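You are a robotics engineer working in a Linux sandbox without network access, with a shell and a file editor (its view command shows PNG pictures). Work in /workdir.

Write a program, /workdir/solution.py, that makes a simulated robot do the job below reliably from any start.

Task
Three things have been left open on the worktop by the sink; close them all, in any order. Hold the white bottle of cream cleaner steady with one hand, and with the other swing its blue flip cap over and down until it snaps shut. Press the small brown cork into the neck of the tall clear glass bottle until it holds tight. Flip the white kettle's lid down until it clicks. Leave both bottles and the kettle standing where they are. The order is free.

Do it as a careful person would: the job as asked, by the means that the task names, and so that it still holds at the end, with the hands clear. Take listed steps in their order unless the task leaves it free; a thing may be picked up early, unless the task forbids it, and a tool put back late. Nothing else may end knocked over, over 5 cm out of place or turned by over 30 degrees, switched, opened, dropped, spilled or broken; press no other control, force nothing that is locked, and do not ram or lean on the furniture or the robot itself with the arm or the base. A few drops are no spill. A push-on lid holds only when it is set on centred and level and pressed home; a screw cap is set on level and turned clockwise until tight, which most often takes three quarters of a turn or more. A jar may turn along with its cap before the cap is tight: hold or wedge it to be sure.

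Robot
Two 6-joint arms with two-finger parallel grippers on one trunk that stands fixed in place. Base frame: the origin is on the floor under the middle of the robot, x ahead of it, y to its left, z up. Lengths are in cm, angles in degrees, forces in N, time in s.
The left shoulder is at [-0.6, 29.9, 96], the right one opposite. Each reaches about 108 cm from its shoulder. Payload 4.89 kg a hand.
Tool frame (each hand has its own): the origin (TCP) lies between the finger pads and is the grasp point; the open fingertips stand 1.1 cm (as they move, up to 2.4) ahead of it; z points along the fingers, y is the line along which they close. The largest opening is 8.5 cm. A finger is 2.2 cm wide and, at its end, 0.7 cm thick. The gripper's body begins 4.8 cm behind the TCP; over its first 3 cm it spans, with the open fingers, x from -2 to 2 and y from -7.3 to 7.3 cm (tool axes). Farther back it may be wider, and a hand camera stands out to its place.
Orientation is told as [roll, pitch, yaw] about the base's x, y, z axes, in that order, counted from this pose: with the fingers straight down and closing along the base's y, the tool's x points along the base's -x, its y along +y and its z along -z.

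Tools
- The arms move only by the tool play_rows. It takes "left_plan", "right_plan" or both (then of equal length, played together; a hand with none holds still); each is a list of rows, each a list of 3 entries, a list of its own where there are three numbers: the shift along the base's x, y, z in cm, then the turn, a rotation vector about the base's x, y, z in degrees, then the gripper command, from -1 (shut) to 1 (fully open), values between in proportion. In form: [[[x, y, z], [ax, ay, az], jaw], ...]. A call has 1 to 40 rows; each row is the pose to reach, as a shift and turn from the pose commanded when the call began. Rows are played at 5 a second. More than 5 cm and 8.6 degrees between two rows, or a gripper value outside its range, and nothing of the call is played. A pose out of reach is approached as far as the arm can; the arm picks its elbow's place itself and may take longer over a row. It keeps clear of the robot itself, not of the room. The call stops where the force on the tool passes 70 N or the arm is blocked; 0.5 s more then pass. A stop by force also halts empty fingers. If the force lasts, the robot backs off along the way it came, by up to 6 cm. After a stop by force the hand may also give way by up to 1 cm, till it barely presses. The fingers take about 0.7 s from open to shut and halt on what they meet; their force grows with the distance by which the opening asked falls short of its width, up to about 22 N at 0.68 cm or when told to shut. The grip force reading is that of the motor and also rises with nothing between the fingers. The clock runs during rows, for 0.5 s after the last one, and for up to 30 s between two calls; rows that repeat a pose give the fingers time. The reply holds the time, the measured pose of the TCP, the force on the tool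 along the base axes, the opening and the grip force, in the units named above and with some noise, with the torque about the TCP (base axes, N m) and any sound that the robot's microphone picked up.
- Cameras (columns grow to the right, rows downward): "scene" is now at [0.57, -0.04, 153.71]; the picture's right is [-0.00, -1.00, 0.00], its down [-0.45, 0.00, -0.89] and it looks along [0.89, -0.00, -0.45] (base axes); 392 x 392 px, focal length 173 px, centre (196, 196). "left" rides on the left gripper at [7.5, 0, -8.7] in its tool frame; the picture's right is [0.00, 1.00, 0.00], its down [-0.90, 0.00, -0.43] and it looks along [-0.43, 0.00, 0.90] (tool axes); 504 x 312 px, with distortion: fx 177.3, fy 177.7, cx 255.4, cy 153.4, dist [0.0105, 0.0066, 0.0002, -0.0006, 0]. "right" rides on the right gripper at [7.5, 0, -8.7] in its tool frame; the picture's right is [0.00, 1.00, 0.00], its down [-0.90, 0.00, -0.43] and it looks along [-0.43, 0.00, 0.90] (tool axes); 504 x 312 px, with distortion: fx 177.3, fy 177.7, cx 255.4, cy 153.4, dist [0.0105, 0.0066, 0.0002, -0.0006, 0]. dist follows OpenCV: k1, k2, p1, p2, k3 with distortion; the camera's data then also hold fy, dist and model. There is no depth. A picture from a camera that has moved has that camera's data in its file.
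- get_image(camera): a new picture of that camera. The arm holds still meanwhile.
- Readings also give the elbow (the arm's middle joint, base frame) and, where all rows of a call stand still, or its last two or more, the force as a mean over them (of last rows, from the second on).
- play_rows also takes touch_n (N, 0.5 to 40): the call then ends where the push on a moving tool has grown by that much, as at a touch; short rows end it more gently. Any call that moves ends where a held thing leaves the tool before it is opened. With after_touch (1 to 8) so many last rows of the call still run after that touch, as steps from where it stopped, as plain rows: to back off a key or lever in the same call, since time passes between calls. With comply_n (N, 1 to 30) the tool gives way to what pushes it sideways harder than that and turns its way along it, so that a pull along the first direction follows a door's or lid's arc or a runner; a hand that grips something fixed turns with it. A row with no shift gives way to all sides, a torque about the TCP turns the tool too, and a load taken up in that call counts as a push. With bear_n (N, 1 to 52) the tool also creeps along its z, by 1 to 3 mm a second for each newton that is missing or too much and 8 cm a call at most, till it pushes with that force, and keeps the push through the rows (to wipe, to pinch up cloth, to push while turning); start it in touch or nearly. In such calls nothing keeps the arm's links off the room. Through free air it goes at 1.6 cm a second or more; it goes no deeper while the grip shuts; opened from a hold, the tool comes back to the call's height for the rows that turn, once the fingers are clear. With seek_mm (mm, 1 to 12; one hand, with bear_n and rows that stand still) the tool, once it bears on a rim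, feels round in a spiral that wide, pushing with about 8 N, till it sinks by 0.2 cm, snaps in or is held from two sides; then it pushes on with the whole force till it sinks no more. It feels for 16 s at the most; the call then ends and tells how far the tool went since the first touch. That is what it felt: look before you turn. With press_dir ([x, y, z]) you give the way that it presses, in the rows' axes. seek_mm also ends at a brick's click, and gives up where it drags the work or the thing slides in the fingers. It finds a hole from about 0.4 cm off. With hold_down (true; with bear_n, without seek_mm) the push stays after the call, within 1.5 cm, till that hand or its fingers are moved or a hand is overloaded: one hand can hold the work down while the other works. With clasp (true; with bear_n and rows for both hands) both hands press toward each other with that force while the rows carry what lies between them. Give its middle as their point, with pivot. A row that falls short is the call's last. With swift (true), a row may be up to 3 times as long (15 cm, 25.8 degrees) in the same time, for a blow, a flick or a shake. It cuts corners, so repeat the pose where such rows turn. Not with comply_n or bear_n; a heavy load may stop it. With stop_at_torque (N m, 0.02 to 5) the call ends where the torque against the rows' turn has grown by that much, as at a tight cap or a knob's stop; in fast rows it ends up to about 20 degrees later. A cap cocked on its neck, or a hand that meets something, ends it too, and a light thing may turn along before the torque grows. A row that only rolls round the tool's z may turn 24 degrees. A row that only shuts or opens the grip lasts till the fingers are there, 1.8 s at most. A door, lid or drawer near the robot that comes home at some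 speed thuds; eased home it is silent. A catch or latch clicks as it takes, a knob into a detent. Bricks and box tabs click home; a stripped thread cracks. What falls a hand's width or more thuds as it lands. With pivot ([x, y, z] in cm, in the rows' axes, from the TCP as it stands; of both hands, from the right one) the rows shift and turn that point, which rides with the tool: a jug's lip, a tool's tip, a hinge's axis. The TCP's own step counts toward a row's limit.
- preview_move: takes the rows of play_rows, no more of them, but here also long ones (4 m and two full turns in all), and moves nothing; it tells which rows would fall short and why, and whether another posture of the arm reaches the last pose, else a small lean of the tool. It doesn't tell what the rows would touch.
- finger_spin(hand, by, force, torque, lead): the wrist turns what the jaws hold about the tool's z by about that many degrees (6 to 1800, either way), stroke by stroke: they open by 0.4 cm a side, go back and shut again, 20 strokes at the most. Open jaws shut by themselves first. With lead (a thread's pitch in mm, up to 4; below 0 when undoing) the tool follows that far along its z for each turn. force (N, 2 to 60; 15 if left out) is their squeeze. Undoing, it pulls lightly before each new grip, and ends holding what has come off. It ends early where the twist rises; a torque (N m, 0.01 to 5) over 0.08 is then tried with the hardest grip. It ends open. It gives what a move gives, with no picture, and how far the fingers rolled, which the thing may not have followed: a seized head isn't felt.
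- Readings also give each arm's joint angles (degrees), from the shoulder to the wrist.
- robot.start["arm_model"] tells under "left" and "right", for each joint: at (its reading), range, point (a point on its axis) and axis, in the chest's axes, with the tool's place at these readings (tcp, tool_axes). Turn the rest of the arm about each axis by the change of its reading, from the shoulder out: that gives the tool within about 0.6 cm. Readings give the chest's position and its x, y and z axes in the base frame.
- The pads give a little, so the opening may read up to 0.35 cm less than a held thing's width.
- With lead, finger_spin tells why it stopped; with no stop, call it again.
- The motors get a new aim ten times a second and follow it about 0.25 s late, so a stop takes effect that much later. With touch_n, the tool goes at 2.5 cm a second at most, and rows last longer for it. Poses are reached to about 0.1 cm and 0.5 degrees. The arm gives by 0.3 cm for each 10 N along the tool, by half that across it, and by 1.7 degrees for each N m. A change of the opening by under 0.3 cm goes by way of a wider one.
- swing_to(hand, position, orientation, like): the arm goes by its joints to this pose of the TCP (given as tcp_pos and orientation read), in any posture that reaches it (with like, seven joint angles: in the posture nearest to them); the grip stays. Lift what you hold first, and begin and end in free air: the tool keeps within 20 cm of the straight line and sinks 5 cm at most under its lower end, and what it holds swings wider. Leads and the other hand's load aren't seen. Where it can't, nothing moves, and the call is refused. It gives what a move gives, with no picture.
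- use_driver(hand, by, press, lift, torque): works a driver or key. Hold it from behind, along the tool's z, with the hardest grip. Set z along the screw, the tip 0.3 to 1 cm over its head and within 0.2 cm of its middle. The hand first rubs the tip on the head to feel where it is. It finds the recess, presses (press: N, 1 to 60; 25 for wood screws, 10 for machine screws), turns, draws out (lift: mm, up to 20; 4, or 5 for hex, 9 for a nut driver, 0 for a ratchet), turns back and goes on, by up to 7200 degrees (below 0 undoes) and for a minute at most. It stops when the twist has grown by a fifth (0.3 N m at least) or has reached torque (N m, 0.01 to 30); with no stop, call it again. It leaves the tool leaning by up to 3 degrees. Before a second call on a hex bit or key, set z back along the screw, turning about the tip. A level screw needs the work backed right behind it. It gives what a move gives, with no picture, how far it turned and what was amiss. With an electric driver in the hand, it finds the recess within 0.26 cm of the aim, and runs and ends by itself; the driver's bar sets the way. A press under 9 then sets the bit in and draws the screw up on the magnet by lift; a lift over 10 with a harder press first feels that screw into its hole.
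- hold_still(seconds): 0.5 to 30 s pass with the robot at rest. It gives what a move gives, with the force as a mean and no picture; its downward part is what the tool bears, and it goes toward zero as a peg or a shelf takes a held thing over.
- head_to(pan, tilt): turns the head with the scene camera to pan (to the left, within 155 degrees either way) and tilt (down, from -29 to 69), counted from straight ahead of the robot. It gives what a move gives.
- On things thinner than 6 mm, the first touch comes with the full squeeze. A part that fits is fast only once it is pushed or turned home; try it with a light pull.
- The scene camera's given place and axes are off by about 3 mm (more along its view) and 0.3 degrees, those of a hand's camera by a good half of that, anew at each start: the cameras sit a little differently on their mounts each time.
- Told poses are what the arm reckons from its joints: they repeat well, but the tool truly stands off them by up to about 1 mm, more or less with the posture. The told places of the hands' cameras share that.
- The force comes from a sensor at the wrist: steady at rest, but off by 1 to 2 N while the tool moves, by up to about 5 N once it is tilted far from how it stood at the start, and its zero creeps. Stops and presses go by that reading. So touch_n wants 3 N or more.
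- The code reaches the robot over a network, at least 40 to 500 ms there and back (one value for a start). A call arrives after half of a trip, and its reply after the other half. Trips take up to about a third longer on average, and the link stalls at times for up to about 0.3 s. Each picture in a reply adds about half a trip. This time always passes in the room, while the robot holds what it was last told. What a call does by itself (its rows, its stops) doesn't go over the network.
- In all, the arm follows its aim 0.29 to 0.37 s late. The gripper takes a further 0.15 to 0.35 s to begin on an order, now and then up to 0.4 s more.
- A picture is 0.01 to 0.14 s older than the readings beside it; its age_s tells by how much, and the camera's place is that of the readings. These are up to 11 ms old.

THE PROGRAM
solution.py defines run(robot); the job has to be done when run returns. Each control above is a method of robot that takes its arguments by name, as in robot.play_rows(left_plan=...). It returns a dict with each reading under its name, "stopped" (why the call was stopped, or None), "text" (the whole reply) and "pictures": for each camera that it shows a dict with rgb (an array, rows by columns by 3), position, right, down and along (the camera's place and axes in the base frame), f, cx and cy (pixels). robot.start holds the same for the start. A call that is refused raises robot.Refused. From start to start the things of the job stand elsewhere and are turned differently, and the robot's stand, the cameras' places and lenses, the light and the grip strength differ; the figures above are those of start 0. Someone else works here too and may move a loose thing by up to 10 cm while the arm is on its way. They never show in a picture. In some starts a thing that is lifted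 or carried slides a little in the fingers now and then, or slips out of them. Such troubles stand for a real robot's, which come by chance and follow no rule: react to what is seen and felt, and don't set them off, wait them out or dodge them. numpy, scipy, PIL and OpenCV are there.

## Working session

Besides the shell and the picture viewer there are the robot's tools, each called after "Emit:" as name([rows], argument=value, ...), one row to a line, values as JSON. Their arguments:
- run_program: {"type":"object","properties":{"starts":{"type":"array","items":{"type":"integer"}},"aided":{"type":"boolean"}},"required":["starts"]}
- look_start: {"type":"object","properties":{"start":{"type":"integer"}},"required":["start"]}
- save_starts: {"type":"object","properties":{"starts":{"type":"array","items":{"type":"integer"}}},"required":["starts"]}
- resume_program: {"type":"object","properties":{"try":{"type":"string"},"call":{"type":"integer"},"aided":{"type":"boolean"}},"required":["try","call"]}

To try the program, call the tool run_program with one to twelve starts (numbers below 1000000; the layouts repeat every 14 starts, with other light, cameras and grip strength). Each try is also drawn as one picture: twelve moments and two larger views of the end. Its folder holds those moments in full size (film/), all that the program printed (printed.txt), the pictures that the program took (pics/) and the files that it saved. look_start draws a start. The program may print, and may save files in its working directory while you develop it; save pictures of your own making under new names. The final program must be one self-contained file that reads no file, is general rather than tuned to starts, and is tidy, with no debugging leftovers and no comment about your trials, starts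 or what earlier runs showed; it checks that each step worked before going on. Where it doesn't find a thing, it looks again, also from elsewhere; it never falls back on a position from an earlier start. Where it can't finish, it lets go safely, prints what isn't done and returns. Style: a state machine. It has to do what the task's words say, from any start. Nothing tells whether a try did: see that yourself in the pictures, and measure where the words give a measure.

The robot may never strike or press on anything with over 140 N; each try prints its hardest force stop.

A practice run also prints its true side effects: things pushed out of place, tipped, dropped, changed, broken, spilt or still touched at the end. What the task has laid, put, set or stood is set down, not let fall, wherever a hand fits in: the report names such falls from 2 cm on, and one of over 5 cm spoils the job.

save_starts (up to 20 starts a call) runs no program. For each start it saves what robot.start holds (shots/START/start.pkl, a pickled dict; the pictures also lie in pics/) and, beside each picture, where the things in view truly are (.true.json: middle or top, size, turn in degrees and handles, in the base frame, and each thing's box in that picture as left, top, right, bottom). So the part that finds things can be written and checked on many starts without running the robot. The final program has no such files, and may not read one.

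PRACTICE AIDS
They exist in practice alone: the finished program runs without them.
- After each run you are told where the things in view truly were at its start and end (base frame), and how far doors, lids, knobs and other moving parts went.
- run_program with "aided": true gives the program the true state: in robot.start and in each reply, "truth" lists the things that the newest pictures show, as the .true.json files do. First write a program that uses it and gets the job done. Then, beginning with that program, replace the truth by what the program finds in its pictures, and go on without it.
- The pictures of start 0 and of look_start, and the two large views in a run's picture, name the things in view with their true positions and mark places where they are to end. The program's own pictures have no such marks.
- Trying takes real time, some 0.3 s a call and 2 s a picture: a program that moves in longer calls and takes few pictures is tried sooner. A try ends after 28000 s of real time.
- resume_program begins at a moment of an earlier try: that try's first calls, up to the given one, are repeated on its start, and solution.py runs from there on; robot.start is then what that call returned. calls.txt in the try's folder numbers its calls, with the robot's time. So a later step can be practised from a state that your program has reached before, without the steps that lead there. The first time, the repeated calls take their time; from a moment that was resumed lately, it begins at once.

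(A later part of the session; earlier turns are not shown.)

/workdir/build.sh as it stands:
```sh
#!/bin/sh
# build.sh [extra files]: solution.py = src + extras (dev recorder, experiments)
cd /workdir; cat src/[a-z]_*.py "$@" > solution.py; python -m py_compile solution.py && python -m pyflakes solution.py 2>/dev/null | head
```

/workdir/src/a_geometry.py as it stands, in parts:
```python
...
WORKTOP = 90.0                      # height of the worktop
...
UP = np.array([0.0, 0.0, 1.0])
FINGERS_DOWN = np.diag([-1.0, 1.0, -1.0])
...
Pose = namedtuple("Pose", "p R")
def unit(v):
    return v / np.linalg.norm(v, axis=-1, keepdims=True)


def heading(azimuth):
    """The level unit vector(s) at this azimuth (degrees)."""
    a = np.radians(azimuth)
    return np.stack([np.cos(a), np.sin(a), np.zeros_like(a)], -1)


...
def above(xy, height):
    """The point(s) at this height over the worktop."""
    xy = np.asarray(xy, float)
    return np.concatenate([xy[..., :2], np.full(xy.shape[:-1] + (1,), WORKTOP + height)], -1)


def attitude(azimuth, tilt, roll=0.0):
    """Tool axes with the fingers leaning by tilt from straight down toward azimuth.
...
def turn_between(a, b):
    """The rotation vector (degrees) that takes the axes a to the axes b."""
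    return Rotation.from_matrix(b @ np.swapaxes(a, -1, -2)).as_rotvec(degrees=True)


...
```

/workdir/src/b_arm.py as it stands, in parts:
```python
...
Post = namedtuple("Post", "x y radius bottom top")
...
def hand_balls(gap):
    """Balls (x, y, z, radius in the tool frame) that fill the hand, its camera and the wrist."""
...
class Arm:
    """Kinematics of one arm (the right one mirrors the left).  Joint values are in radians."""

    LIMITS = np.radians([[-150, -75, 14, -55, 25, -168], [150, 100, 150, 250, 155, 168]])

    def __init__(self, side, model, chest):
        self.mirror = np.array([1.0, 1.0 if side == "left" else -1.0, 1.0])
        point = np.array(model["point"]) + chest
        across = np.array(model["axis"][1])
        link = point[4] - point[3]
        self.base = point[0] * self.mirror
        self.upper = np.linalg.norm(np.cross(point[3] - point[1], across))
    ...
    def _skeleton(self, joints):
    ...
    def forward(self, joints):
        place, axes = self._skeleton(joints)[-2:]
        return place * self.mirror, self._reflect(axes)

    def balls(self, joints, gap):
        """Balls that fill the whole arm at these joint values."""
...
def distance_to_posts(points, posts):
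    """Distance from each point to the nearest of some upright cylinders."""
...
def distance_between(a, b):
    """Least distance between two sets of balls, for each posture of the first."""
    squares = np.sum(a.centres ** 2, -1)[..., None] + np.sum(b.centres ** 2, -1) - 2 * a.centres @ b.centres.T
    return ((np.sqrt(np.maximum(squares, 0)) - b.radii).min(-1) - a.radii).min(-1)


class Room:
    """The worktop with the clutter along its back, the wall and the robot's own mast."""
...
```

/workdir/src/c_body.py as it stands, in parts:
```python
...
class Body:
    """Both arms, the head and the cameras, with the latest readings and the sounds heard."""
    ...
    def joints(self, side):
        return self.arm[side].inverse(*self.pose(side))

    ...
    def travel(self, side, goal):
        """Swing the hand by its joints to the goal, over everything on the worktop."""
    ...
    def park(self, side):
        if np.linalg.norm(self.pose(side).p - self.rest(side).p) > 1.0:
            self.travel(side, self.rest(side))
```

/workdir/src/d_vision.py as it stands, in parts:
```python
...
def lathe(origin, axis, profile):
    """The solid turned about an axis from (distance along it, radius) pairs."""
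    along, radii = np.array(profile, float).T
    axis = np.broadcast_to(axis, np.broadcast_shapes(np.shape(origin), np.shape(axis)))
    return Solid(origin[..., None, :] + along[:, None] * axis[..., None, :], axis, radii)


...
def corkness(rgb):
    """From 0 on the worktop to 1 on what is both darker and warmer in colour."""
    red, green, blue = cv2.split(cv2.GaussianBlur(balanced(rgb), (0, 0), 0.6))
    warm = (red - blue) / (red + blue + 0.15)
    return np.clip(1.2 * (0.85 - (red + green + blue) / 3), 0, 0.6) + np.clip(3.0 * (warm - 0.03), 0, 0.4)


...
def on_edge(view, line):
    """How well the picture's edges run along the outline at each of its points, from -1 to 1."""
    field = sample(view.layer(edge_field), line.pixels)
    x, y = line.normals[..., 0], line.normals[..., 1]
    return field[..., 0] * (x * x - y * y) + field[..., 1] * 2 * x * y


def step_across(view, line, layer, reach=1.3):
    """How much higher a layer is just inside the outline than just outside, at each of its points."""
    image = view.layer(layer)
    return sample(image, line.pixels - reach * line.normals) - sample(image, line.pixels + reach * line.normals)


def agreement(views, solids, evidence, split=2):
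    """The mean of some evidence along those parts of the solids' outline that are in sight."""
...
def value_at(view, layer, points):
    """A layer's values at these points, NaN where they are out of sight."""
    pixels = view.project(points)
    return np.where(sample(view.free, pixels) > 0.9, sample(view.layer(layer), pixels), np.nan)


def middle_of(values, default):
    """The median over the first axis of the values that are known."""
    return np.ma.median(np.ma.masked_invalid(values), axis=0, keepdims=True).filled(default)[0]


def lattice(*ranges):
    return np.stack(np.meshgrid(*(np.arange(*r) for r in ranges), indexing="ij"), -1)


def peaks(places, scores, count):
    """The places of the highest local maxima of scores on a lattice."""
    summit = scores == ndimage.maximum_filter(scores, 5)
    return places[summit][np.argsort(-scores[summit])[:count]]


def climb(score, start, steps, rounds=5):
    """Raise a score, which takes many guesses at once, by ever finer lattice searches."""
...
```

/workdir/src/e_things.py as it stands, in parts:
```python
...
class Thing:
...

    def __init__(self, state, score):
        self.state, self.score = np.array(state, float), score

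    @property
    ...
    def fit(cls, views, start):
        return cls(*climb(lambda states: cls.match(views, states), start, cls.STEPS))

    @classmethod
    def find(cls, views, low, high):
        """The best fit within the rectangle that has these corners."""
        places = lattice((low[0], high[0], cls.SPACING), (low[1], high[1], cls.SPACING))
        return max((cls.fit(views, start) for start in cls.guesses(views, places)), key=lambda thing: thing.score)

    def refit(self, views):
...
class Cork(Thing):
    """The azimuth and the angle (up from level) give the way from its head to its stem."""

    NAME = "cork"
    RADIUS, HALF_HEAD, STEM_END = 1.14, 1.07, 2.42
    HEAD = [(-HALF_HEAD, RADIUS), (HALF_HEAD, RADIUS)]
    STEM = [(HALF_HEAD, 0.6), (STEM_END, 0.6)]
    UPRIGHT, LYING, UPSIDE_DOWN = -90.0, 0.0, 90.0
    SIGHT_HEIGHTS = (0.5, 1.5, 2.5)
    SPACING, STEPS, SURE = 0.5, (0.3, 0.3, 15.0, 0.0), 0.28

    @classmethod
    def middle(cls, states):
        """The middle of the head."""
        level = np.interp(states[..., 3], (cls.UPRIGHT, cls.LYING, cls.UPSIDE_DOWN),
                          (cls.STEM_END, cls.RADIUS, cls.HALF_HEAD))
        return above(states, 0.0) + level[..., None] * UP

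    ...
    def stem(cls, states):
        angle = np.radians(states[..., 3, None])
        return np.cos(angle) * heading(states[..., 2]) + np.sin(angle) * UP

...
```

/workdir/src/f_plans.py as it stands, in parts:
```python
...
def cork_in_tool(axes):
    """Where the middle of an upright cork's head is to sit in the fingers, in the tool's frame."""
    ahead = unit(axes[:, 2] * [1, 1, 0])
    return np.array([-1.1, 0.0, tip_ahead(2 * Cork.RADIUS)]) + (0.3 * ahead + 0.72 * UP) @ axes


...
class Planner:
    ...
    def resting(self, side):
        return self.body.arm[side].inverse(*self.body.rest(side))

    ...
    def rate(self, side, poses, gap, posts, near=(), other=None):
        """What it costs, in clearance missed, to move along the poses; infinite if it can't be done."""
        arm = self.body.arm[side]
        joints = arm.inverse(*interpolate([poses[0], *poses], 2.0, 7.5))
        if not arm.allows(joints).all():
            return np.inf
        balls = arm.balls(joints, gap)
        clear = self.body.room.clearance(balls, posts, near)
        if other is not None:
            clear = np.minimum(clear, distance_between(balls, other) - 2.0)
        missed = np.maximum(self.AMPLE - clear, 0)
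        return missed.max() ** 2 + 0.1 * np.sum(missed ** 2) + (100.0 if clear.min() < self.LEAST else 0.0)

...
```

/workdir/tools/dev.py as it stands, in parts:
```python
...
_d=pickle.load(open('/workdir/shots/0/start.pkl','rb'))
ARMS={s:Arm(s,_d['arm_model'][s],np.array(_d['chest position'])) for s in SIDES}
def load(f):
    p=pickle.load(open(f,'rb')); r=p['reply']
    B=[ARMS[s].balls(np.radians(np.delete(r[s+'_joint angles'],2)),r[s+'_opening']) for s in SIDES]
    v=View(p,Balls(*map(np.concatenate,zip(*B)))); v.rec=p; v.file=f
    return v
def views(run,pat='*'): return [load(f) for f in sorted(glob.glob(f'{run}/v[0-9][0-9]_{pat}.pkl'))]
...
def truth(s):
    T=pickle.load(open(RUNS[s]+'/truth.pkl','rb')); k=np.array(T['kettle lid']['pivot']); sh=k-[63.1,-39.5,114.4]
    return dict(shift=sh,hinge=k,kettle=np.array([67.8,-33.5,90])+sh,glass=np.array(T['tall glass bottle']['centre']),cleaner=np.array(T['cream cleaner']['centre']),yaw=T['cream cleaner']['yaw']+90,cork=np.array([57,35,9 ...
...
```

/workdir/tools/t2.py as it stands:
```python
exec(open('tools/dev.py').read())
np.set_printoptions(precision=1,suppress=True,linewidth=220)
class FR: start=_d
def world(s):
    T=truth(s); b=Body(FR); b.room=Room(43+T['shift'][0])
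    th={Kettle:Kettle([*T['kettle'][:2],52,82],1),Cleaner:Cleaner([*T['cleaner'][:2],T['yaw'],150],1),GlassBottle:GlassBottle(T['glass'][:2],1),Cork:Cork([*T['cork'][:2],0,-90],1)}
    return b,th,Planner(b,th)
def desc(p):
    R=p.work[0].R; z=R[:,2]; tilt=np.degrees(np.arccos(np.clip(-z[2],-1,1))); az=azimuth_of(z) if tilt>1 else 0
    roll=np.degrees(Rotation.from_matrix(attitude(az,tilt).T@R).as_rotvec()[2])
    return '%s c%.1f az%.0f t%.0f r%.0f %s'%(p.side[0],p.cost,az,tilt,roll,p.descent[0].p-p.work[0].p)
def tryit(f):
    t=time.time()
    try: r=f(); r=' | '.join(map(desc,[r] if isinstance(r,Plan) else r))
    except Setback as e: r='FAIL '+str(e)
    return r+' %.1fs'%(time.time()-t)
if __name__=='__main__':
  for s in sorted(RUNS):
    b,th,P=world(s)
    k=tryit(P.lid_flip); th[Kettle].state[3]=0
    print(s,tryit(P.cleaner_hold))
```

View /workdir/tmp/a.png

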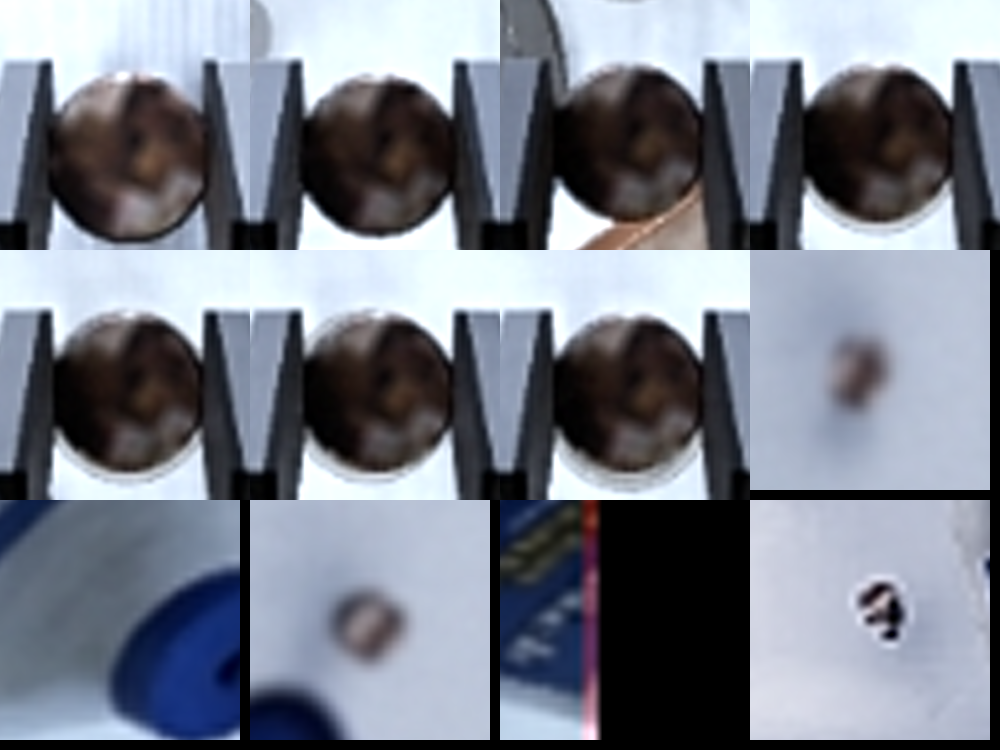

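```bash
cd /workdir; grep -n "" runs/014_start9/calls.txt | sed -n 24,34p | cut -c1-150; cat > exp/x1.py <<'E'
def run(robot):
    b=Body(robot); print(robot.start['left_joint angles'],robot.start['right_joint angles'])
    r=robot.preview_move(left_plan=[[[0,0,-3*i],[0,0,0],1] for i in range(1,11)]); print(r['text'][:1500]); print([k for k in r])
    r=robot.play_rows(left_plan=[[[0,0,-3*i],[0,0,0],1] for i in range(1,11)]); print(r['text'][:2500])
E
./build.sh exp/x1.py
```

```text
24:24 40.8 s get_image
25:25 48.1 s play_rows
26:26 53.4 s play_rows
27:27 54.4 s play_rows
28:28 54.7 s get_image
29:29 56.0 s play_rows
30:30 57.5 s play_rows
31:31 59.1 s play_rows
32:32 64.4 s play_rows
33:33 65.4 s play_rows
34:34 70.2 s play_rows
```

Emit:
resume_program(try="014_start9", call=27)

```text
start 9: the program ran to its end; ended at 56 s after 2 calls; force stops 0; side effects: none; picture: runs/015_start9/film.png
truly, at the start (base frame, cm): cream cleaner middle [72.3, -10.6, 100.3], turned -159.0 degrees; cream cleaner flip lid middle [73.7, -14.3, 111.4], turned to 150.0 degrees (shut 0.0, open 150.0); tall glass bottle middle [72.1, 39.0, 107.5], turned -43.0 degrees; kettle lid middle [68.8, -33.7, 121.4], turned to 81.9 degrees (shut 0.0, open 82.0)
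truly, at the end (base frame, cm): cream cleaner middle [72.3, -10.6, 100.3], turned -159.0 degrees; cream cleaner flip lid middle [73.7, -14.3, 111.4], turned to 150.0 degrees (shut 0.0, open 150.0); tall glass bottle middle [72.1, 39.0, 107.5], turned -43.0 degrees; kettle lid middle [72.5, -29.0, 114.3], turned to -0.0 degrees (shut 0.0, open 82.0); electric kettle middle [70.7, -31.2, 103.6], turned -128.0 degrees; drink bottle cap middle [87.8, 3.5, 109.4], turned -138.0 degrees; kettle base middle [72.8, -28.5, 91.1], turned -128.0 degrees; kettle switch middle [65.8, -37.4, 93.8], turned to -0.0 degrees (shut 0.0, open 14.0); drink bottle middle [87.8, 3.5, 100.1], turned -138.0 degrees; thyme jar lid middle [98.4, -8.2, 102.9], turned -98.0 degrees
truly, parts that move: cream cleaner flip lid turns from 0 (shut) to 150 (open) degrees: 150 at the start, 150 to 150 on the way, 150 at the end; kettle lid turns from 0 (shut) to 82 (open) degrees: 81.9 at the start, -0 to 81.9 on the way, -0 at the end; kettle switch turns from 0 (shut) to 14 (open) degrees: -0 at the start, -0 to -0 on the way, -0 at the end
[49.4, 39.6, 0.0, 32.2, 102.8, 146.6, 54.1] [-46.3, -15.3, 0.0, 60.4, 45.0, 89.9, -46.2]
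left hand would fall short: row 2, 3, 4, 5, 6, 7, 8, 9, 10 (row 2: the arm would meet the robot's body; short by 1.5 cm and 0.0 degrees; no clear posture reaches the last pose from here; it does with the tool turned by [-7.0, -3.0, -13.0] degrees about the base axes)
['stopped', 'text', 'left hand would fall short', 'pictures']
t: 55.9
left_tcp_pos: [63.13, -14.14, 130.32]
left_orientation: [0.0, -61.9, 21.8]
left_ft_force: [6.5, -0.2, 1.4]
left_torque: [-0.1, 0.56, 0.39]
left_opening: 8.51
left_gripper_force: 0.0
left_joint angles: [49.4, 37.2, 0.0, 43.0, 111.4, 146.6, 54.0]
left_elbow: [22.19, 21.99, 129.8]
left hand out of reach, approached as far as the arm can: row 2 (row 2: the arm would meet the robot's body; short by 1.5 cm and 0.0 degrees)
right_tcp_pos: [34.04, -51.94, 140.47]
right_orientation: [0.1, 0.0, -0.1]
right_ft_force: [0.0, -0.4, 0.3]
right_torque: [0.05, 0.01, 0.0]
right_opening: 0.0
right_gripper_force: 18.1
right_joint angles: [-46.4, -15.3, 0.0, 60.4, 45.0, 89.9, -46.3]
right_elbow: [-1.19, -33.4, 137.0]
left joints allow a turn about the tool's z of: [0.0, 0.0]
chest position: [-0.0, 0.0, 96.0]
chest axes: [[1.0, 0.0, 0.0], [0.0, 1.0, 0.0], [0.0, 0.0, 1.0]]
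head pan, tilt: [0.3, 39.0]
```

```bash
cd /workdir; python - <<'E'
exec(open('tools/dev.py').read())
np.set_printoptions(precision=2,suppress=True,linewidth=220)
A=ARMS['left']; print(vars(A)); m=_d['arm_model']['left']
for a,p,x in zip(m['at'],m['point'],m['axis']): print(a,p,x)
print(_d['left_joint angles'],_d['left_tcp_pos'],_d['left_elbow'],_d['right_joint angles'],_d['right_tcp_pos'])
q=np.radians([49.4,37.2,43.0,111.4,146.6,54.0]); print(A.forward(q)[0]); print(A._skeleton(q)[:4])
E
ls runs/015_start9/film | head -20
```

```text
{'mirror': array([1., 1., 1.]), 'base': array([ 6.01, 41.99, 96.  ]), 'upper': np.float64(42.49563665178665), 'fore': np.float64(39.202791094640595), 'offset': np.float64(13.395556000000003), 'knuckle': np.float64(9.998879999999998), 'hand': np.float64(24.198645000000017)}
28.5 [6.0, 42.0, 0.0] [0.0, 0.0, -1.0]
0.91 [-0.59, 29.87, 0.0] [0.4772, 0.8788, 0.0]
0.0 [-0.59, 29.87, 0.0] [0.0, 0.0, 0.0]
55.29 [6.26, 41.06, 42.49] [0.4772, 0.8788, 0.0]
56.19 [34.89, 25.52, 64.3] [-0.4772, -0.8788, 0.0]
90.0 [28.83, 14.36, 64.3] [0.8788, -0.4772, -0.0002]
28.5 [37.61, 9.58, 54.3] [0.0001, -0.0001, 1.0]
[28.5, 0.9, 0.0, 55.3, 56.2, 90.0, 28.5] [37.6, 9.6, 136.1] [6.3, 41.09, 138.5] [16.1, -13.2, 0.0, 67.4, 54.3, 89.9, 16.2] [33.13, -20.19, 136.16]
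[ 63.09 -14.15 130.31]
(array([ 0.76,  0.65, -0.  ]), array([ 0.56, -0.65,  0.52]), array([ 22.73,  22.48, 129.85]), array([ 47.87,  -6.85, 136.52]))
00_0s.png
01_8s.png
02_8s.png
03_14s.png
04_25s.png
05_33s.png
06_33s.png
07_38s.png
08_48s.png
09_53s.png
10_53s.png
11_56s.png
```

View /workdir/runs/015_start9/film/11_56s.png

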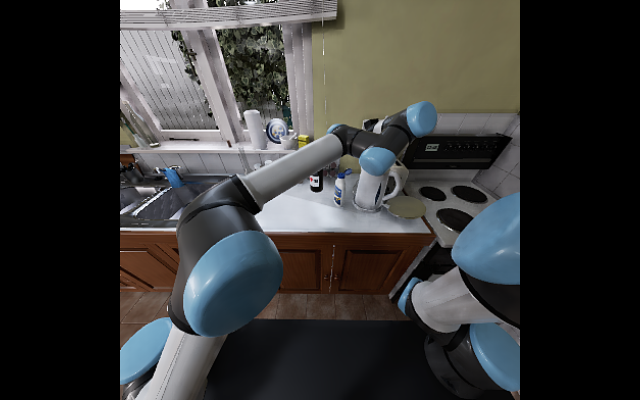

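```bash
cd /workdir; cat > exp/x1.py <<'E'
import pickle
def run(robot):
    b=Body(robot); b.park('right'); arm=b.arm['left']; out=[]
    b.travel('left',Pose(np.array([50,30,140.]),attitude(0,20)))
    q0=b.joints('left')
    def test(q):
        path=np.linspace(q0,np.radians(q),21)[1:]; P,A=arm.forward(path); aim=b.aim['left']
        try: r=robot.preview_move(left_plan=[[s.tolist(),t.tolist(),1] for s,t in zip(P-aim.p,turn_between(aim.R,A))])
        except robot.Refused as e: return 'refused '+str(e)[:60]
        return r['text']
    for elbow in (40,80):
      for lift in (-15,0,15,30,45,60):
        q=[85,lift,elbow,lift+elbow+20,90,0]; t=test(q); out.append((np.degrees(q0),q,t)); print(q,t[:20],t[t.find('('):][:70])
    for swing in (15,165):
      for bend in (0,60,120,180):
       for roll in (0,120,-120):
        q=[10,20,60,bend,swing,roll]; t=test(q); out.append((np.degrees(q0),q,t)); print(q[3:],t[:20],t[t.find('('):][:50])
    pickle.dump(out,open('scan.pkl','wb'))
E
./build.sh exp/x1.py
```

```text
(no output)
```

Emit:
resume_program(try="014_start9", call=1)

```text
start 9: the program ran to its end; ended at 15 s after 38 calls; force stops 0; side effects: none; picture: runs/016_start9/film.png
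truly, at the start (base frame, cm): cream cleaner middle [72.3, -10.6, 100.3], turned -159.0 degrees; cream cleaner flip lid middle [73.7, -14.3, 111.4], turned to 150.0 degrees (shut 0.0, open 150.0); tall glass bottle middle [72.1, 39.0, 107.5], turned -43.0 degrees; kettle lid middle [68.8, -33.7, 121.4], turned to 81.9 degrees (shut 0.0, open 82.0)
truly, at the end (base frame, cm): cream cleaner middle [72.3, -10.6, 100.3], turned -159.0 degrees; cream cleaner flip lid middle [73.7, -14.3, 111.4], turned to 150.0 degrees (shut 0.0, open 150.0); tall glass bottle middle [72.1, 39.0, 107.5], turned -43.0 degrees; kettle lid middle [68.8, -33.7, 121.4], turned to 81.9 degrees (shut 0.0, open 82.0)
truly, parts that move: cream cleaner flip lid turns from 0 (shut) to 150 (open) degrees: 150 at the start, 150 to 150 on the way, 150 at the end; kettle lid turns from 0 (shut) to 82 (open) degrees: 81.9 at the start, 81.9 to 81.9 on the way, 81.9 at the end
left hand would fall (row 17: the arm would meet the robot's body; short by 3.2 cm and 4.0 
[85, 15, 40, 75, 90, 0] left hand would fall (row 16: the arm would meet the other arm; short by 3.0 cm and 3.0 deg
[85, 30, 40, 90, 90, 0] left hand would fall (row 15: the arm would meet the other arm; short by 2.4 cm and 2.0 deg
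[85, 45, 40, 105, 90, 0] left hand would fall (row 16: the arm would meet the other arm; short by 5.6 cm and 4.0 deg
[85, 60, 40, 120, 90, 0] left hand would fall (row 16: the arm would meet the other arm; short by 0.6 cm and 0.0 deg
[85, -15, 80, 85, 90, 0] left hand would fall (row 16: the arm would meet the robot's body; short by 1.0 cm and 1.0 
[85, 0, 80, 100, 90, 0] left hand would fall (row 15: the arm would meet the other arm; short by 1.4 cm and 1.0 deg
[85, 15, 80, 115, 90, 0] left hand would fall (row 15: the arm would meet the other arm; short by 3.6 cm and 3.0 deg
[85, 30, 80, 130, 90, 0] left hand would fall (row 15: the arm would meet the other arm; short by 1.1 cm and 1.0 deg
[85, 45, 80, 145, 90, 0] left hand would fall (row 15: the arm would meet the other arm; short by 1.4 cm and 1.0 deg
[85, 60, 80, 160, 90, 0] left hand would fall (row 15: the arm would meet the other arm; short by 2.3 cm and 1.0 deg
[0, 15, 0] every row is in reac h
[0, 15, 120] left hand would fall (row 20: joint 3 at its end (1 is at the shoulder)
[0, 15, -120] every row is in reac h
[60, 15, 0] every row is in reac h
[60, 15, 120] every row is in reac h
[60, 15, -120] every row is in reac h
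[120, 15, 0] every row is in reac h
[120, 15, 120] every row is in reac h
[120, 15, -120] every row is in reac h
[180, 15, 0] every row is in reac h
[180, 15, 120] every row is in reac h
[180, 15, -120] left hand would fall (row 19: joint 3 at its end (1 is at the shoulder)
[0, 165, 0] every row is in reac h
[0, 165, 120] left hand would fall (row 15: the arm would meet the robot's body; shor
[0, 165, -120] left hand would fall (row 15: the arm would meet the robot's body; shor
[60, 165, 0] every row is in reac h
[60, 165, 120] every row is in reac h
[60, 165, -120] left hand would fall (row 17: the arm would meet the robot's body; shor
[120, 165, 0] every row is in reac h
[120, 165, 120] every row is in reac h
[120, 165, -120] left hand would fall (row 17: the arm would meet the robot's body; shor
[180, 165, 0] every row is in reac h
[180, 165, 120] every row is in reac h
[180, 165, -120] left hand would fall (row 17: the arm would meet the robot's body; shor
```

```bash
cd /workdir; cat > exp/x1.py <<'E'
import pickle,re
def run(robot):
    b=Body(robot); b.park('right'); arm=b.arm['left']; out=[]
    b.travel('left',Pose(np.array([50,30,140.]),attitude(0,20)))
    q0=b.joints('left')
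    for swing in (20,160):
     for bend in (-20,30,75,120,165,210):
       for roll in range(-150,151,30):
        q=np.radians([0,20,70,bend,swing,roll]); mid=q.copy(); mid[4]=np.radians(90+(swing-90)*0.4)
        path=np.concatenate([np.linspace(q0,mid,19)[1:],np.linspace(mid,q,22)[1:]]); P,A=arm.forward(path); aim=b.aim['left']
        r=robot.preview_move(left_plan=[[s.tolist(),t.tolist(),1] for s,t in zip(P-aim.p,turn_between(aim.R,A))])
        m=re.search(r'\(row (\d+): ([^;)]*)',r['text'])
        out.append((path,int(m[1]) if m else None,m[2] if m else ''))
    pickle.dump(out,open('scan.pkl','wb'))
E
./build.sh exp/x1.py
```

```text
(no output)
```

Emit:
resume_program(try="014_start9", call=1)

```text
start 9: the program ran to its end; ended at 37 s after 134 calls; force stops 0; side effects: none; picture: runs/017_start9/film.png
truly, at the start (base frame, cm): cream cleaner middle [72.3, -10.6, 100.3], turned -159.0 degrees; cream cleaner flip lid middle [73.7, -14.3, 111.4], turned to 150.0 degrees (shut 0.0, open 150.0); tall glass bottle middle [72.1, 39.0, 107.5], turned -43.0 degrees; kettle lid middle [68.8, -33.7, 121.4], turned to 81.9 degrees (shut 0.0, open 82.0)
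truly, at the end (base frame, cm): cream cleaner middle [72.3, -10.6, 100.3], turned -159.0 degrees; cream cleaner flip lid middle [73.7, -14.3, 111.4], turned to 150.0 degrees (shut 0.0, open 150.0); tall glass bottle middle [72.1, 39.0, 107.5], turned -43.0 degrees; kettle lid middle [68.8, -33.7, 121.4], turned to 81.9 degrees (shut 0.0, open 82.0)
truly, parts that move: cream cleaner flip lid turns from 0 (shut) to 150 (open) degrees: 150 at the start, 150 to 150 on the way, 150 at the end; kettle lid turns from 0 (shut) to 82 (open) degrees: 81.9 at the start, 81.9 to 81.9 on the way, 81.9 at the end
```

```bash
cd /workdir; cat > tools/t4.py <<'E'
exec(open('tools/dev.py').read())
np.set_printoptions(precision=1,suppress=True,linewidth=220)
A=ARMS['left']; nh=len(hand_balls(8.5))
def selfd(q):
    B=A.balls(np.array(q),8.5); c,r=B
    D=np.linalg.norm(c[:nh-2,None]-c[nh+4:nh+18],axis=-1)-r[:nh-2,None]-r[nh+4:nh+18]
    i,j=np.unravel_index(D.argmin(),D.shape); return round(D.min(),1),int(i),int(j)
print(selfd(np.radians([49.4,37.2,43.0,111.4,146.6,54.0])),selfd(np.radians([49.4,39.6,32.2,102.8,146.6,54.1])))
ok=[]
for path,row,why in pickle.load(open(sorted(glob.glob('runs/*/scan.pkl'))[-1],'rb')):
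    if row: print(np.degrees(path[row-1][3:]).round(),why[-12:],selfd(path[row-1]),end=' | ')
    else: ok.append(min(selfd(q)[0] for q in path[18:]))
print('\nok',np.sort(ok)[:30])
E
python tools/t4.py
```

```text
(np.float64(2.0), 24, 3) (np.float64(2.0), 24, 3)
[-20.  40.  90.] the shoulder (np.float64(3.2), 24, 4) | [-20.  58. 120.] the shoulder (np.float64(3.2), 24, 4) | [-15.  64. 142.] the shoulder (np.float64(3.2), 24, 4) | [ 30.  20. 120.] the shoulder (np.float64(3.2), 24, 4) | [ 30.  54. 150.] the shoulder (np.float64(3.2), 24, 4) | [ 165.   34. -150.] the shoulder (np.float64(3.2), 24, 4) | [ 210.   62. -150.] the shoulder (np.float64(3.2), 24, 4) | [ 210.   38. -120.] the shoulder (np.float64(3.2), 24, 4) | [  -4.  113. -125.] robot's body (np.float64(-1.2), 16, 10) | [  -4.  113. -100.] robot's body (np.float64(-0.8), 15, 9) | [ -9. 115. -80.] robot's body (np.float64(-1.7), 6, 8) | [-15. 116. -57.] robot's body (np.float64(-4.5), 19, 11) | [-20. 118. -30.] robot's body (np.float64(-4.3), 19, 11) | [-20. 118.   0.] robot's body (np.float64(-2.4), 2, 9) | [ -9. 115.  26.] robot's body (np.float64(-1.5), 13, 10) | [ -4. 113.  50.] robot's body (np.float64(-1.1), 13, 10) | [ -4. 113.  75.] robot's body (np.float64(-1.0), 12, 9) | [ -9. 115. 106.] robot's body (np.float64(-1.4), 3, 8) | [-15. 116. 142.] robot's body (np.float64(-0.2), 3, 8) | [  30.  126. -150.] the shoulder (np.float64(2.6), 24, 3) | [  30.  148. -120.] robot's body (np.float64(1.9), 17, 13) | [ 30. 150. -90.] robot's body (np.float64(1.7), 17, 12) | [ 30. 158.  30.] robot's body (np.float64(-0.4), 19, 12) | [ 30. 148.  60.] robot's body (np.float64(1.9), 14, 13) | [ 30. 150.  90.] robot's body (np.float64(1.7), 14, 12) | [  75.  154. -150.] robot's body (np.float64(1.7), 17, 13) | [  75.  150.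 -120.] robot's body (np.float64(1.5), 17, 13) | [ 75. 156. -90.] robot's body (np.float64(1.4), 17, 13) | [ 75. 152.  30.] robot's body (np.float64(1.9), 14, 13) | [ 75. 150.  60.] robot's body (np.float64(1.5), 14, 13) | [ 75. 156.  90.] robot's body (np.float64(1.4), 14, 13) | [ 120.  152. -150.] robot's body (np.float64(1.9), 17, 13) | [ 120.  148. -120.] robot's body (np.float64(1.9), 17, 13) | [120. 152. -90.] robot's body (np.float64(1.9), 24, 3) | [120. 150.  30.] robot's body (np.float64(2.0), 24, 3) | [120. 148.  60.] robot's body (np.float64(1.9), 14, 13) | [120. 154.  90.] robot's body (np.float64(1.8), 14, 13) | [ 165.  148. -120.] robot's body (np.float64(1.9), 17, 13) | [165. 152. -90.] robot's body (np.float64(1.9), 24, 3) | [165. 156.  30.] robot's body (np.float64(1.6), 14, 13) | [165. 148.  60.] robot's body (np.float64(1.9), 14, 13) | [165. 152.  90.] robot's body (np.float64(1.9), 24, 3) | [165. 146. 150.] the shoulder (np.float64(2.1), 24, 3) | [ 210.  158. -150.] robot's body (np.float64(1.4), 17, 0) | [ 210.  154. -120.] robot's body (np.float64(0.9), 17, 13) | [210. 156. -90.] robot's body (np.float64(0.5), 19, 12) | [210. 156.  30.] robot's body (np.float64(1.6), 14, 13) | [210. 152.  60.] robot's body (np.float64(1.2), 14, 13) | [210. 156.  90.] robot's body (np.float64(1.4), 14, 13) | [210. 142. 120.] the shoulder (np.float64(2.2), 24, 3) | [210. 118. 150.] the shoulder (np.float64(2.8), 24, 3) | 
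ok [-4.4 -4.4 -4.4 -4.4 -4.4 -3.3 -3.  -2.7 -2.7 -2.7 -2.7 -1.6 -1.6 -1.6 -1.6  1.3  1.8  1.8  1.8  1.8  1.8  1.8  1.8  3.2  3.2  3.2  3.2  3.2  3.2  3.2]
```

```bash
cd /workdir; python - <<'E'
exec(open('tools/t2.py').read().split("if __name__")[0])
import re
b,th,P=world(9); A=ARMS['left']; other=ARMS['right'].balls(P.resting('right'),8.5)
for q0,q,t in pickle.load(open('runs/016_start9/scan.pkl','rb'))[:12]:
    row=int(re.search(r'\(row (\d+)',t)[1]); path=np.radians(np.linspace(q0,q,21)[1:])[row-2:row]
    B=A.balls(path,8.5); print(np.degrees(path[1,:3]),t[t.find('meet'):][5:18],distance_between(B,other),(distance_to_posts(B.centres,Room.MAST)-B.radii).min(-1))
E
sed -i 's/LIMITS = np.radians(\[\[-150, -75, 14, -55, 25, -168\], \[150, 100, 150, 250, 155, 168\]\])/LIMITS = np.radians([[-150, -75, 14, 12, 25, -168], [150, 100, 150, 240, 143, 168]])/' src/b_arm.py; python tools/t2.py
```

```text
[ 63.3 -13.5  46.5] the robot's b [24.9 26.6] [-0.3 -1.1]
[72.  -1.4 43.9] the robot's b [13.4 14.8] [-3.2 -6.5]
[67.7 10.2 45.2] the other arm [ 1.6 -1.5] [ 0.3 -2.4]
[63.3 20.2 46.5] the other arm [4.9 1. ] [6.1 5.4]
[67.7 34.2 45.2] the other arm [ 1.5 -3.3] [-0.4 -2. ]
[67.7 46.2 45.2] the other arm [ 3.6 -1.2] [-4.  -6.3]
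[ 67.7 -13.8  77.2] the robot's b [11.  11.5] [-0.4 -3.7]
[63.3 -2.3 76.5] the other arm [4.6 2.2] [ 2.4 -0.2]
[63.3  9.  76.5] the other arm [5. 1.] [6.  3.4]
[63.3 20.2 76.5] the other arm [5.7 0.9] [6.1 5.4]
[63.3 31.5 76.5] the other arm [6.6 1.7] [ 1.1 -0.4]
[63.3 42.7 76.5] the other arm [6.6 1.5] [-1.7 -4. ]
0 l c0.9 az-58 t62 r0 [ 0.   0.  30.6] | r c0.6 az-148 t15 r0 [-15.2  -8.2  19.2] 0.3s
1 l c1.9 az-30 t44 r0 [ 0.   0.  21.7] | r c6.5 az60 t24 r180 [-10.  -14.   19.1] 1.2s
2 l c0.9 az-42 t62 r0 [ 0.   0.  30.6] | r c1.1 az-88 t21 r46 [-14.7  -8.9  19.1] 0.9s
3 r c0.9 az87 t62 r0 [ 0.   0.  30.6] | l c0.6 az177 t15 r0 [-14.   10.   19.2] 0.6s
4 r c0.9 az71 t62 r0 [ 0.   0.  30.6] | l c0.3 az-19 t30 r-0 [ 0.   0.  19.1] 0.1s
5 r c0.9 az85 t62 r0 [ 0.   0.  30.6] | l c0.3 az-5 t30 r-0 [ 0.   0.  19.1] 0.1s
6 l c0.9 az-116 t62 r0 [ 0.   0.  30.6] | r c10.3 az64 t45 r-0 [-1.5 -3.2 19. ] 5.9s
7 l c0.9 az-47 t62 r0 [ 0.   0.  30.6] | r c7.7 az43 t24 r0 [-11.1 -13.1  19.1] 0.8s
8 l c0.9 az-89 t62 r0 [ 0.   0.  30.6] | r c0.5 az-179 t15 r-0 [-7.2  2.6 19.2] 0.1s
9 l c1.4 az21 t52 r-0 [ 0.  0. 27.] | r c5.1 az-69 t12 r180 [-14.9   8.8  19.2] 3.1s
10 l c0.9 az-11 t62 r-0 [ 0.   0.  30.6] | r c0.3 az79 t30 r180 [ 0.   0.  19.1] 0.1s
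11 r c0.9 az6 t62 r0 [ 0.   0.  30.6] | l c3.0 az6 t15 r90 [-13.3  11.   19.2] 1.1s
12 l c0.9 az2 t62 r0 [ 0.   0.  30.6] | r c0.3 az92 t30 r0 [ 0.   0.  19.1] 0.1s
13 r c2.3 az130 t44 r0 [-18.3   6.7  21.7] | l c0.7 az-140 t15 r-180 [-15.3   8.   19.2] 0.5s
```

```bash
cd /workdir; sed -i 's/distance_between(balls, other) - 2.0/distance_between(balls, other) - 3.0/' src/c_body.py src/f_plans.py; python tools/t2.py | cut -c1-110 | awk '{print $1,$2,$3,$4,$5,$6,"|",$(NF-8),$(NF-7),$(NF-6),$(NF-5),$(NF-4)}' | head -0; cat >> tools/dev.py <<'E'
def surveys(pats=('runs/01[1-9]_start*','runs/0[2-9]*_start*')):
    for r in sorted(sum((glob.glob(p) for p in pats),[])):
        s=int(r.split('start')[1])
        F=sorted(glob.glob(r+'/v*_survey.pkl')) or sorted(glob.glob(r+'/v0*_s[A-E].pkl'))
        for i in range(0,len(F)-4,5): yield r,s,i//5,[load(f) for f in F[i:i+5]]
E
cat > tools/t5.py <<'E'
exec(open('tools/dev.py').read())
np.set_printoptions(precision=2,suppress=True,linewidth=220)
def speck(rgb):
    c=corkness(rgb)
    return cv2.GaussianBlur(c-cv2.morphologyEx(c,cv2.MORPH_OPEN,np.ones((15,15),np.uint8)),(0,0),1.5)
for r,s,i,V in surveys():
    if r.startswith('runs/013') and (i>1 or s==0 and i>0): continue
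    T=truth(s%14); fr=43+T['shift'][0]; pl=lattice((fr,fr+40,0.5),(-62,62,0.5)); out=[]
    near=np.linalg.norm(pl-T['cork'][:2],axis=-1)<2.5
    vals=np.array([value_at(v,corkness,above(pl,1.6)) for v in V])
    ringf=np.abs(np.linalg.norm(lattice((-7, 8, 1), (-7, 8, 1)), axis=-1) - 6) < 0.6
    br=middle_of(vals,0.); a=ndimage.gaussian_filter(br,1.)-ndimage.maximum_filter(br,footprint=ringf)
    sp=np.array([value_at(v,speck,above(pl,1.8)) for v in V]); sp0=np.sort(np.nan_to_num(sp),0)
    lone=np.array([np.nan_to_num(ndimage.gaussian_filter(np.nan_to_num(x),1.)-ndimage.percentile_filter(np.nan_to_num(x,nan=1),80,footprint=ringf)) for x in vals]); l0=np.sort(lone,0)
    for m in (a,middle_of(sp,0.),sp0[-3],l0[-2],l0[-3],l0[-3:].mean(0)):
        out.append((m[near].max(),m[~near].max()))
    print(r[5:],i,np.array(out).ravel())
E
python tools/t5.py
```

```text
011_start0 0 [0.48 0.18 0.62 0.57 0.62 0.57 0.59 0.29 0.56 0.25 0.59 0.27]
011_start9 0 [0.39 0.16 0.48 0.75 0.46 0.6  0.48 0.25 0.43 0.23 0.48 0.24]
012_start1 0 [0.3  0.35 0.27 0.74 0.23 0.56 0.37 0.29 0.28 0.19 0.34 0.25]
012_start10 0 [0.45 0.36 0.52 0.56 0.51 0.56 0.53 0.31 0.48 0.23 0.51 0.29]
012_start11 0 [0.38 0.31 0.45 0.57 0.4  0.56 0.49 0.27 0.28 0.2  0.45 0.25]
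012_start12 0 [0.39 0.35 0.52 0.76 0.52 0.72 0.53 0.24 0.47 0.22 0.51 0.24]
012_start13 0 [0.36 0.24 0.41 0.76 0.38 0.73 0.42 0.29 0.37 0.28 0.42 0.29]
012_start2 0 [0.24 0.11 0.26 0.58 0.26 0.58 0.37 0.22 0.26 0.17 0.36 0.23]
012_start3 0 [0.39 0.39 0.53 0.73 0.51 0.68 0.51 0.26 0.43 0.19 0.52 0.24]
012_start4 0 [0.35 0.17 0.46 0.7  0.43 0.62 0.49 0.27 0.39 0.23 0.44 0.27]
012_start5 0 [0.38 0.27 0.37 0.76 0.27 0.66 0.43 0.25 0.41 0.2  0.46 0.25]
012_start6 0 [0.48 0.16 0.59 0.54 0.59 0.54 0.54 0.28 0.54 0.22 0.56 0.28]
012_start7 0 [0.31 0.17 0.33 0.64 0.31 0.56 0.39 0.27 0.35 0.2  0.38 0.23]
012_start8 0 [0.29 0.14 0.38 0.56 0.34 0.55 0.38 0.24 0.32 0.18 0.38 0.24]
013_start0 0 [0.49 0.2  0.64 0.57 0.61 0.57 0.61 0.28 0.55 0.17 0.59 0.26]
013_start1 0 [0.28 0.37 0.26 0.7  0.21 0.56 0.36 0.3  0.25 0.21 0.32 0.27]
013_start1 1 [0.28 0.2  0.26 0.71 0.26 0.56 0.34 0.3  0.26 0.18 0.32 0.23]
013_start6 0 [0.49 0.15 0.61 0.54 0.61 0.54 0.56 0.29 0.56 0.22 0.57 0.27]
013_start6 1 [0.44 0.15 0.54 0.55 0.54 0.55 0.5  0.25 0.47 0.21 0.52 0.24]
014_start0 0 [0.47 0.17 0.62 0.57 0.58 0.57 0.61 0.29 0.52 0.22 0.58 0.27]
014_start1 0 [0.31 0.33 0.26 0.7  0.22 0.56 0.37 0.29 0.25 0.2  0.32 0.27]
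014_start1 1 [0.25 0.19 0.23 0.71 0.23 0.56 0.34 0.32 0.26 0.19 0.32 0.28]
014_start1 2 [0.14 0.26 0.27 0.8  0.22 0.78 0.28 0.26 0.03 0.23 0.2  0.28]
014_start6 0 [0.46 0.16 0.57 0.54 0.57 0.54 0.55 0.32 0.51 0.26 0.56 0.3 ]
014_start9 0 [0.41 0.15 0.51 0.74 0.5  0.63 0.51 0.26 0.45 0.21 0.5  0.26]
```

```bash
cd /workdir; cat > tools/t5.py <<'E'
exec(open('tools/dev.py').read())
np.set_printoptions(precision=2,suppress=True,linewidth=220)
ringf=np.abs(np.linalg.norm(lattice((-7, 8, 1), (-7, 8, 1)), axis=-1) - 6) < 0.6
def mk(reach,w,top):
    def ev(view,line): return w*step_across(view,line,corkness,reach)+(1-w)*on_edge(view,line)
    def match(V,st):
        m,s=Cork.middle(st),Cork.stem(st)
        return np.sort([agreement([v],[lathe(m,s,Cork.HEAD),lathe(m,s,Cork.STEM)],ev) for v in V],0)[-top:].mean(0)
    return match
res=[]
for r,s,i,V in surveys():
    if r.startswith('runs/013') and (i>1 or s!=1) or r.startswith('runs/014') and s!=1: continue
    T=truth(s%14); fr=43+T['shift'][0]; pl=lattice((fr,fr+40,0.5),(-62,62,0.5)); out=[]
    vals=np.array([value_at(v,corkness,above(pl,1.6)) for v in V])
    lone=np.array([ndimage.gaussian_filter(np.nan_to_num(x),1.)-ndimage.percentile_filter(np.nan_to_num(x,nan=1),80,footprint=ringf) for x in vals])
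    pk=peaks(pl,np.sort(lone,0)[-3:].mean(0),4)
    for M in (mk(1.3,.6,3),mk(2.0,.6,3),mk(2.0,1,3),mk(2.0,.6,4)):
        F=[[climb(lambda st:M(V,st),(*p,0,a),(.3,.3,0 if a else 30,0),3) for a in (-90,0,90)] for p in pk]
        tr=[f for f in F if np.linalg.norm(f[0][0][:2]-T['cork'][:2])<2]; fa=[f for f in F if np.linalg.norm(f[0][0][:2]-T['cork'][:2])>=2]
        w=max((x for f in fa for x in f),key=lambda x:x[1])
        out+=[tr[0][0][1] if tr else 0,max(tr[0][1][1],tr[0][2][1]) if tr else 0,w[1]]
    print(r[5:],i,np.array(out),w[0][:2]-T['shift'][:2])
E
python tools/t5.py
```

```text
011_start0 0 [0.56 0.47 0.22 0.64 0.55 0.31 0.62 0.54 0.23 0.55 0.46 0.22] [ 60.65 -31.3 ]
011_start9 0 [0.58 0.47 0.31 0.66 0.54 0.37 0.61 0.52 0.41 0.54 0.44 0.34] [79.28 -0.5 ]
012_start1 0 [0.41 0.37 0.31 0.46 0.43 0.28 0.34 0.33 0.32 0.36 0.33 0.34] [79.4 -1.1]
012_start10 0 [0.51 0.45 0.31 0.59 0.53 0.36 0.54 0.49 0.41 0.52 0.47 0.33] [79.85  0.1 ]
012_start11 0 [0.49 0.4  0.2  0.56 0.47 0.28 0.51 0.44 0.25 0.51 0.41 0.25] [ 60.02 -32.5 ]
012_start12 0 [0.5  0.44 0.35 0.59 0.52 0.4  0.55 0.5  0.41 0.5  0.42 0.38] [79.15 -2.1 ]
012_start13 0 [0.5  0.41 0.29 0.58 0.46 0.33 0.5  0.42 0.4  0.52 0.41 0.27] [ 60.25 -35.05]
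012_start2 0 [0.45 0.39 0.37 0.52 0.46 0.43 0.43 0.37 0.43 0.48 0.4  0.37] [78.93 -1.7 ]
012_start3 0 [0.51 0.43 0.37 0.59 0.51 0.42 0.55 0.51 0.45 0.52 0.46 0.39] [79.42 -1.8 ]
012_start4 0 [0.52 0.43 0.36 0.6  0.5  0.4  0.5  0.43 0.41 0.47 0.38 0.39] [79.42 -1.6 ]
012_start5 0 [0.5  0.44 0.31 0.56 0.52 0.33 0.52 0.51 0.29 0.45 0.45 0.21] [ 63.12 -28.35]
012_start6 0 [0.53 0.46 0.34 0.62 0.54 0.39 0.56 0.5  0.37 0.57 0.47 0.39] [79.48 -1.6 ]
012_start7 0 [0.45 0.38 0.22 0.52 0.45 0.32 0.42 0.38 0.33 0.49 0.42 0.28] [ 60.6  -32.17]
012_start8 0 [0.42 0.42 0.31 0.5  0.49 0.36 0.39 0.4  0.36 0.41 0.39 0.33] [79.2  -0.88]
013_start1 0 [0.4  0.37 0.24 0.44 0.41 0.27 0.32 0.3  0.3  0.34 0.32 0.2 ] [43.6  56.47]
013_start1 1 [0.38 0.38 0.29 0.43 0.42 0.32 0.29 0.3  0.33 0.33 0.32 0.28] [43.6  56.32]
014_start1 0 [0.39 0.36 0.33 0.44 0.41 0.36 0.32 0.31 0.4  0.34 0.32 0.35] [79.35 -1.42]
014_start1 1 [0.37 0.37 0.29 0.42 0.42 0.33 0.29 0.3  0.34 0.32 0.32 0.29] [43.6  56.92]
014_start1 2 [0.34 0.29 0.24 0.37 0.31 0.27 0.29 0.27 0.26 0.3  0.26 0.25] [ 58.85 -34.32]
```

```bash
cd /workdir; python - <<'E'
p='src/e_things.py'; s=open(p).read()
s=s.replace('''    def find(cls, views, low, high):
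        """The best fit within the rectangle that has these corners."""
        places = lattice((low[0], high[0], cls.SPACING), (low[1], high[1], cls.SPACING))
        return max((cls.fit(views, start) for start in cls.guesses(views, places)), key=lambda thing: thing.score)
''','''    def find(cls, views, front, taken=()):
        """The best fit on the worktop that does not stand inside of one of the posts in taken."""
        places = lattice((front, front + cls.DEPTH, cls.SPACING), (-62.0, 62.0, cls.SPACING))
        fits = [cls.fit(views, start) for start in cls.guesses(views, places)]
        return max(fits, key=lambda thing: thing.score - (distance_to_posts(thing.place + UP, taken) < 0.5))
''')
s=s.replace('''    def __init__(self, state, score):
        self.state, self.score = np.array(state, float), score
''','''    DEPTH = 44.0                    # how far behind the worktop's front it is looked for

    def __init__(self, state, score):
        self.state, self.score = np.array(state, float), score
''')
a=s.index("    SPACING, STEPS, SURE = 0.5, (0.3, 0.3, 15.0, 0.0), 0.28")
s=s[:a]+'''    DEPTH, SPACING, STEPS, SURE = 34.0, 0.5, (0.3, 0.3, 15.0, 0.0), 0.3

    @classmethod
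    def middle(cls, states):
        """The middle of the head."""
        level = np.interp(states[..., 3], (cls.UPRIGHT, cls.LYING, cls.UPSIDE_DOWN),
                          (cls.STEM_END, cls.RADIUS, cls.HALF_HEAD))
        return above(states, 0.0) + level[..., None] * UP

    @classmethod
    def stem(cls, states):
        angle = np.radians(states[..., 3, None])
        return np.cos(angle) * heading(states[..., 2]) + np.sin(angle) * UP

    @classmethod
    def match(cls, views, states):
        """Only the three best views count, since so small a thing is often hidden."""
        def brown_edge(view, line):
            return 0.6 * step_across(view, line, corkness, 2.0) + 0.4 * on_edge(view, line)

        solids = [lathe(cls.middle(states), cls.stem(states), profile) for profile in (cls.HEAD, cls.STEM)]
        return np.sort([agreement([view], solids, brown_edge) for view in views], 0)[-3:].mean(0)

    @classmethod
    def postures(cls, views, spot):
        """The states to start from for a cork that stands, lies or stands on its head at a spot."""
        lying = np.array([(*(spot - 0.3 * heading(turn)[:2]), turn, cls.LYING) for turn in range(0, 360, 15)])
        return (*spot, 0.0, cls.UPRIGHT), lying[cls.match(views, lying).argmax()], (*spot, 0.0, cls.UPSIDE_DOWN)

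    @classmethod
    def guesses(cls, views, places):
        ring = np.abs(np.linalg.norm(lattice((-7, 8, 1), (-7, 8, 1)), axis=-1) - 6) < 0.6
        lone = []
        for view in views:
            brown = value_at(view, corkness, above(places, 1.6))
            lone.append(ndimage.gaussian_filter(np.nan_to_num(brown), 1.0)
                        - ndimage.percentile_filter(np.nan_to_num(brown, nan=1.0), 80, footprint=ring))
        for spot in peaks(places, np.sort(lone, 0)[-3:].mean(0), 4):
            yield from cls.postures(views, spot)

    def refit(self, views):
        return max((self.fit(views, start) for start in self.postures(views, self.state[:2])),
                   key=lambda cork: cork.score)

    @classmethod
    def in_fingers(cls, view, expected):
        """Where the middle of an upright cork's head is seen near the expected place, and how clearly."""
        def dark_edge(view, line):
            return -step_across(view, line, lightness, 1.0)

        return climb(lambda middles: agreement([view], [lathe(middles, -UP, cls.HEAD)], dark_edge, split=3),
                     expected, (0.12, 0.12, 0.5))

    def posts(self):
        return [Post(*self.state[:2], self.RADIUS, WORKTOP, self.middle(self.state)[2] + self.RADIUS)]


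'''
open(p,'w').write(s)
E
cat > tools/t6.py <<'E'
exec(open('tools/dev.py').read())
np.set_printoptions(precision=2,suppress=True,linewidth=220)
def pose(v,side='left'):
    r=v.rec['reply']; return Pose(np.array(r[side+'_tcp_pos']),Rotation.from_euler('xyz',r[side+'_orientation'],degrees=True).as_matrix()@FINGERS_DOWN)
for r in sys.argv[1:]:
    print(r)
    for v in views(r,'*cork'):
        if abs(v.rec['reply']['left_opening']-2.28)>0.2: continue
        P=pose(v); tilt=np.degrees(np.arccos(-P.R[2,2]))
        held=cork_in_tool(attitude(0,36,180)); e=P.p+P.R@held
        m,sc=Cork.in_fingers(v,e); d=m-e; f=unit(P.R[:,2]*[1,1,0])
        print('  ',os.path.basename(v.file),'tilt %.0f'%tilt,np.array([d@f,d@np.cross(UP,f),d[2]]),'%.2f'%sc)
E
python tools/t6.py runs/014_start{0,6,9}
```

```text
runs/014_start0
   v18_take_cork.pkl tilt 36 [-0.04 -0.02 -0.44] 0.43
   v19_carry_cork.pkl tilt 36 [-0.01  0.03 -1.19] 0.72
   v20_seat_cork.pkl tilt 22 [-0.44 -0.03 -2.75] 0.66
   v21_seat_cork.pkl tilt 22 [-0.33 -0.09 -2.38] 0.60
   v22_seat_cork.pkl tilt 36 [ 0.18 -0.03 -1.53] 0.67
   v23_seat_cork.pkl tilt 36 [ 0.14 -0.03 -1.41] 0.56
   v24_seat_cork.pkl tilt 36 [ 0.15 -0.04 -1.38] 0.57
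   v25_seat_cork.pkl tilt 36 [ 0.12 -0.02 -1.5 ] 0.59
   v26_seat_cork.pkl tilt 36 [ 0.16 -0.07 -1.56] 0.61
   v27_seat_cork.pkl tilt 36 [ 0.15 -0.02 -1.62] 0.66
   v28_seat_cork.pkl tilt 36 [ 0.14 -0.04 -1.53] 0.63
   v29_seat_cork.pkl tilt 36 [ 0.16 -0.02 -1.41] 0.56
runs/014_start6
   v18_take_cork.pkl tilt 36 [-0.05  0.01 -0.88] 0.47
   v19_carry_cork.pkl tilt 36 [-0.03  0.08 -1.  ] 0.70
   v20_seat_cork.pkl tilt 22 [-0.58  0.05 -2.41] 0.90
   v21_seat_cork.pkl tilt 36 [-0.01  0.09 -0.81] 0.76
   v22_seat_cork.pkl tilt 36 [ 0.    0.05 -0.88] 0.82
runs/014_start9
   v16_take_cork.pkl tilt 36 [-0.02 -0.13 -0.75] 0.64
   v17_carry_cork.pkl tilt 36 [-0.01 -0.08 -0.81] 0.87
   v18_seat_cork.pkl tilt 22 [-0.41 -0.13 -1.88] 0.81
   v19_seat_cork.pkl tilt 36 [-0.01 -0.07 -0.66] 0.70
   v20_seat_cork.pkl tilt 36 [ 0.02 -0.12 -0.78] 0.69
```

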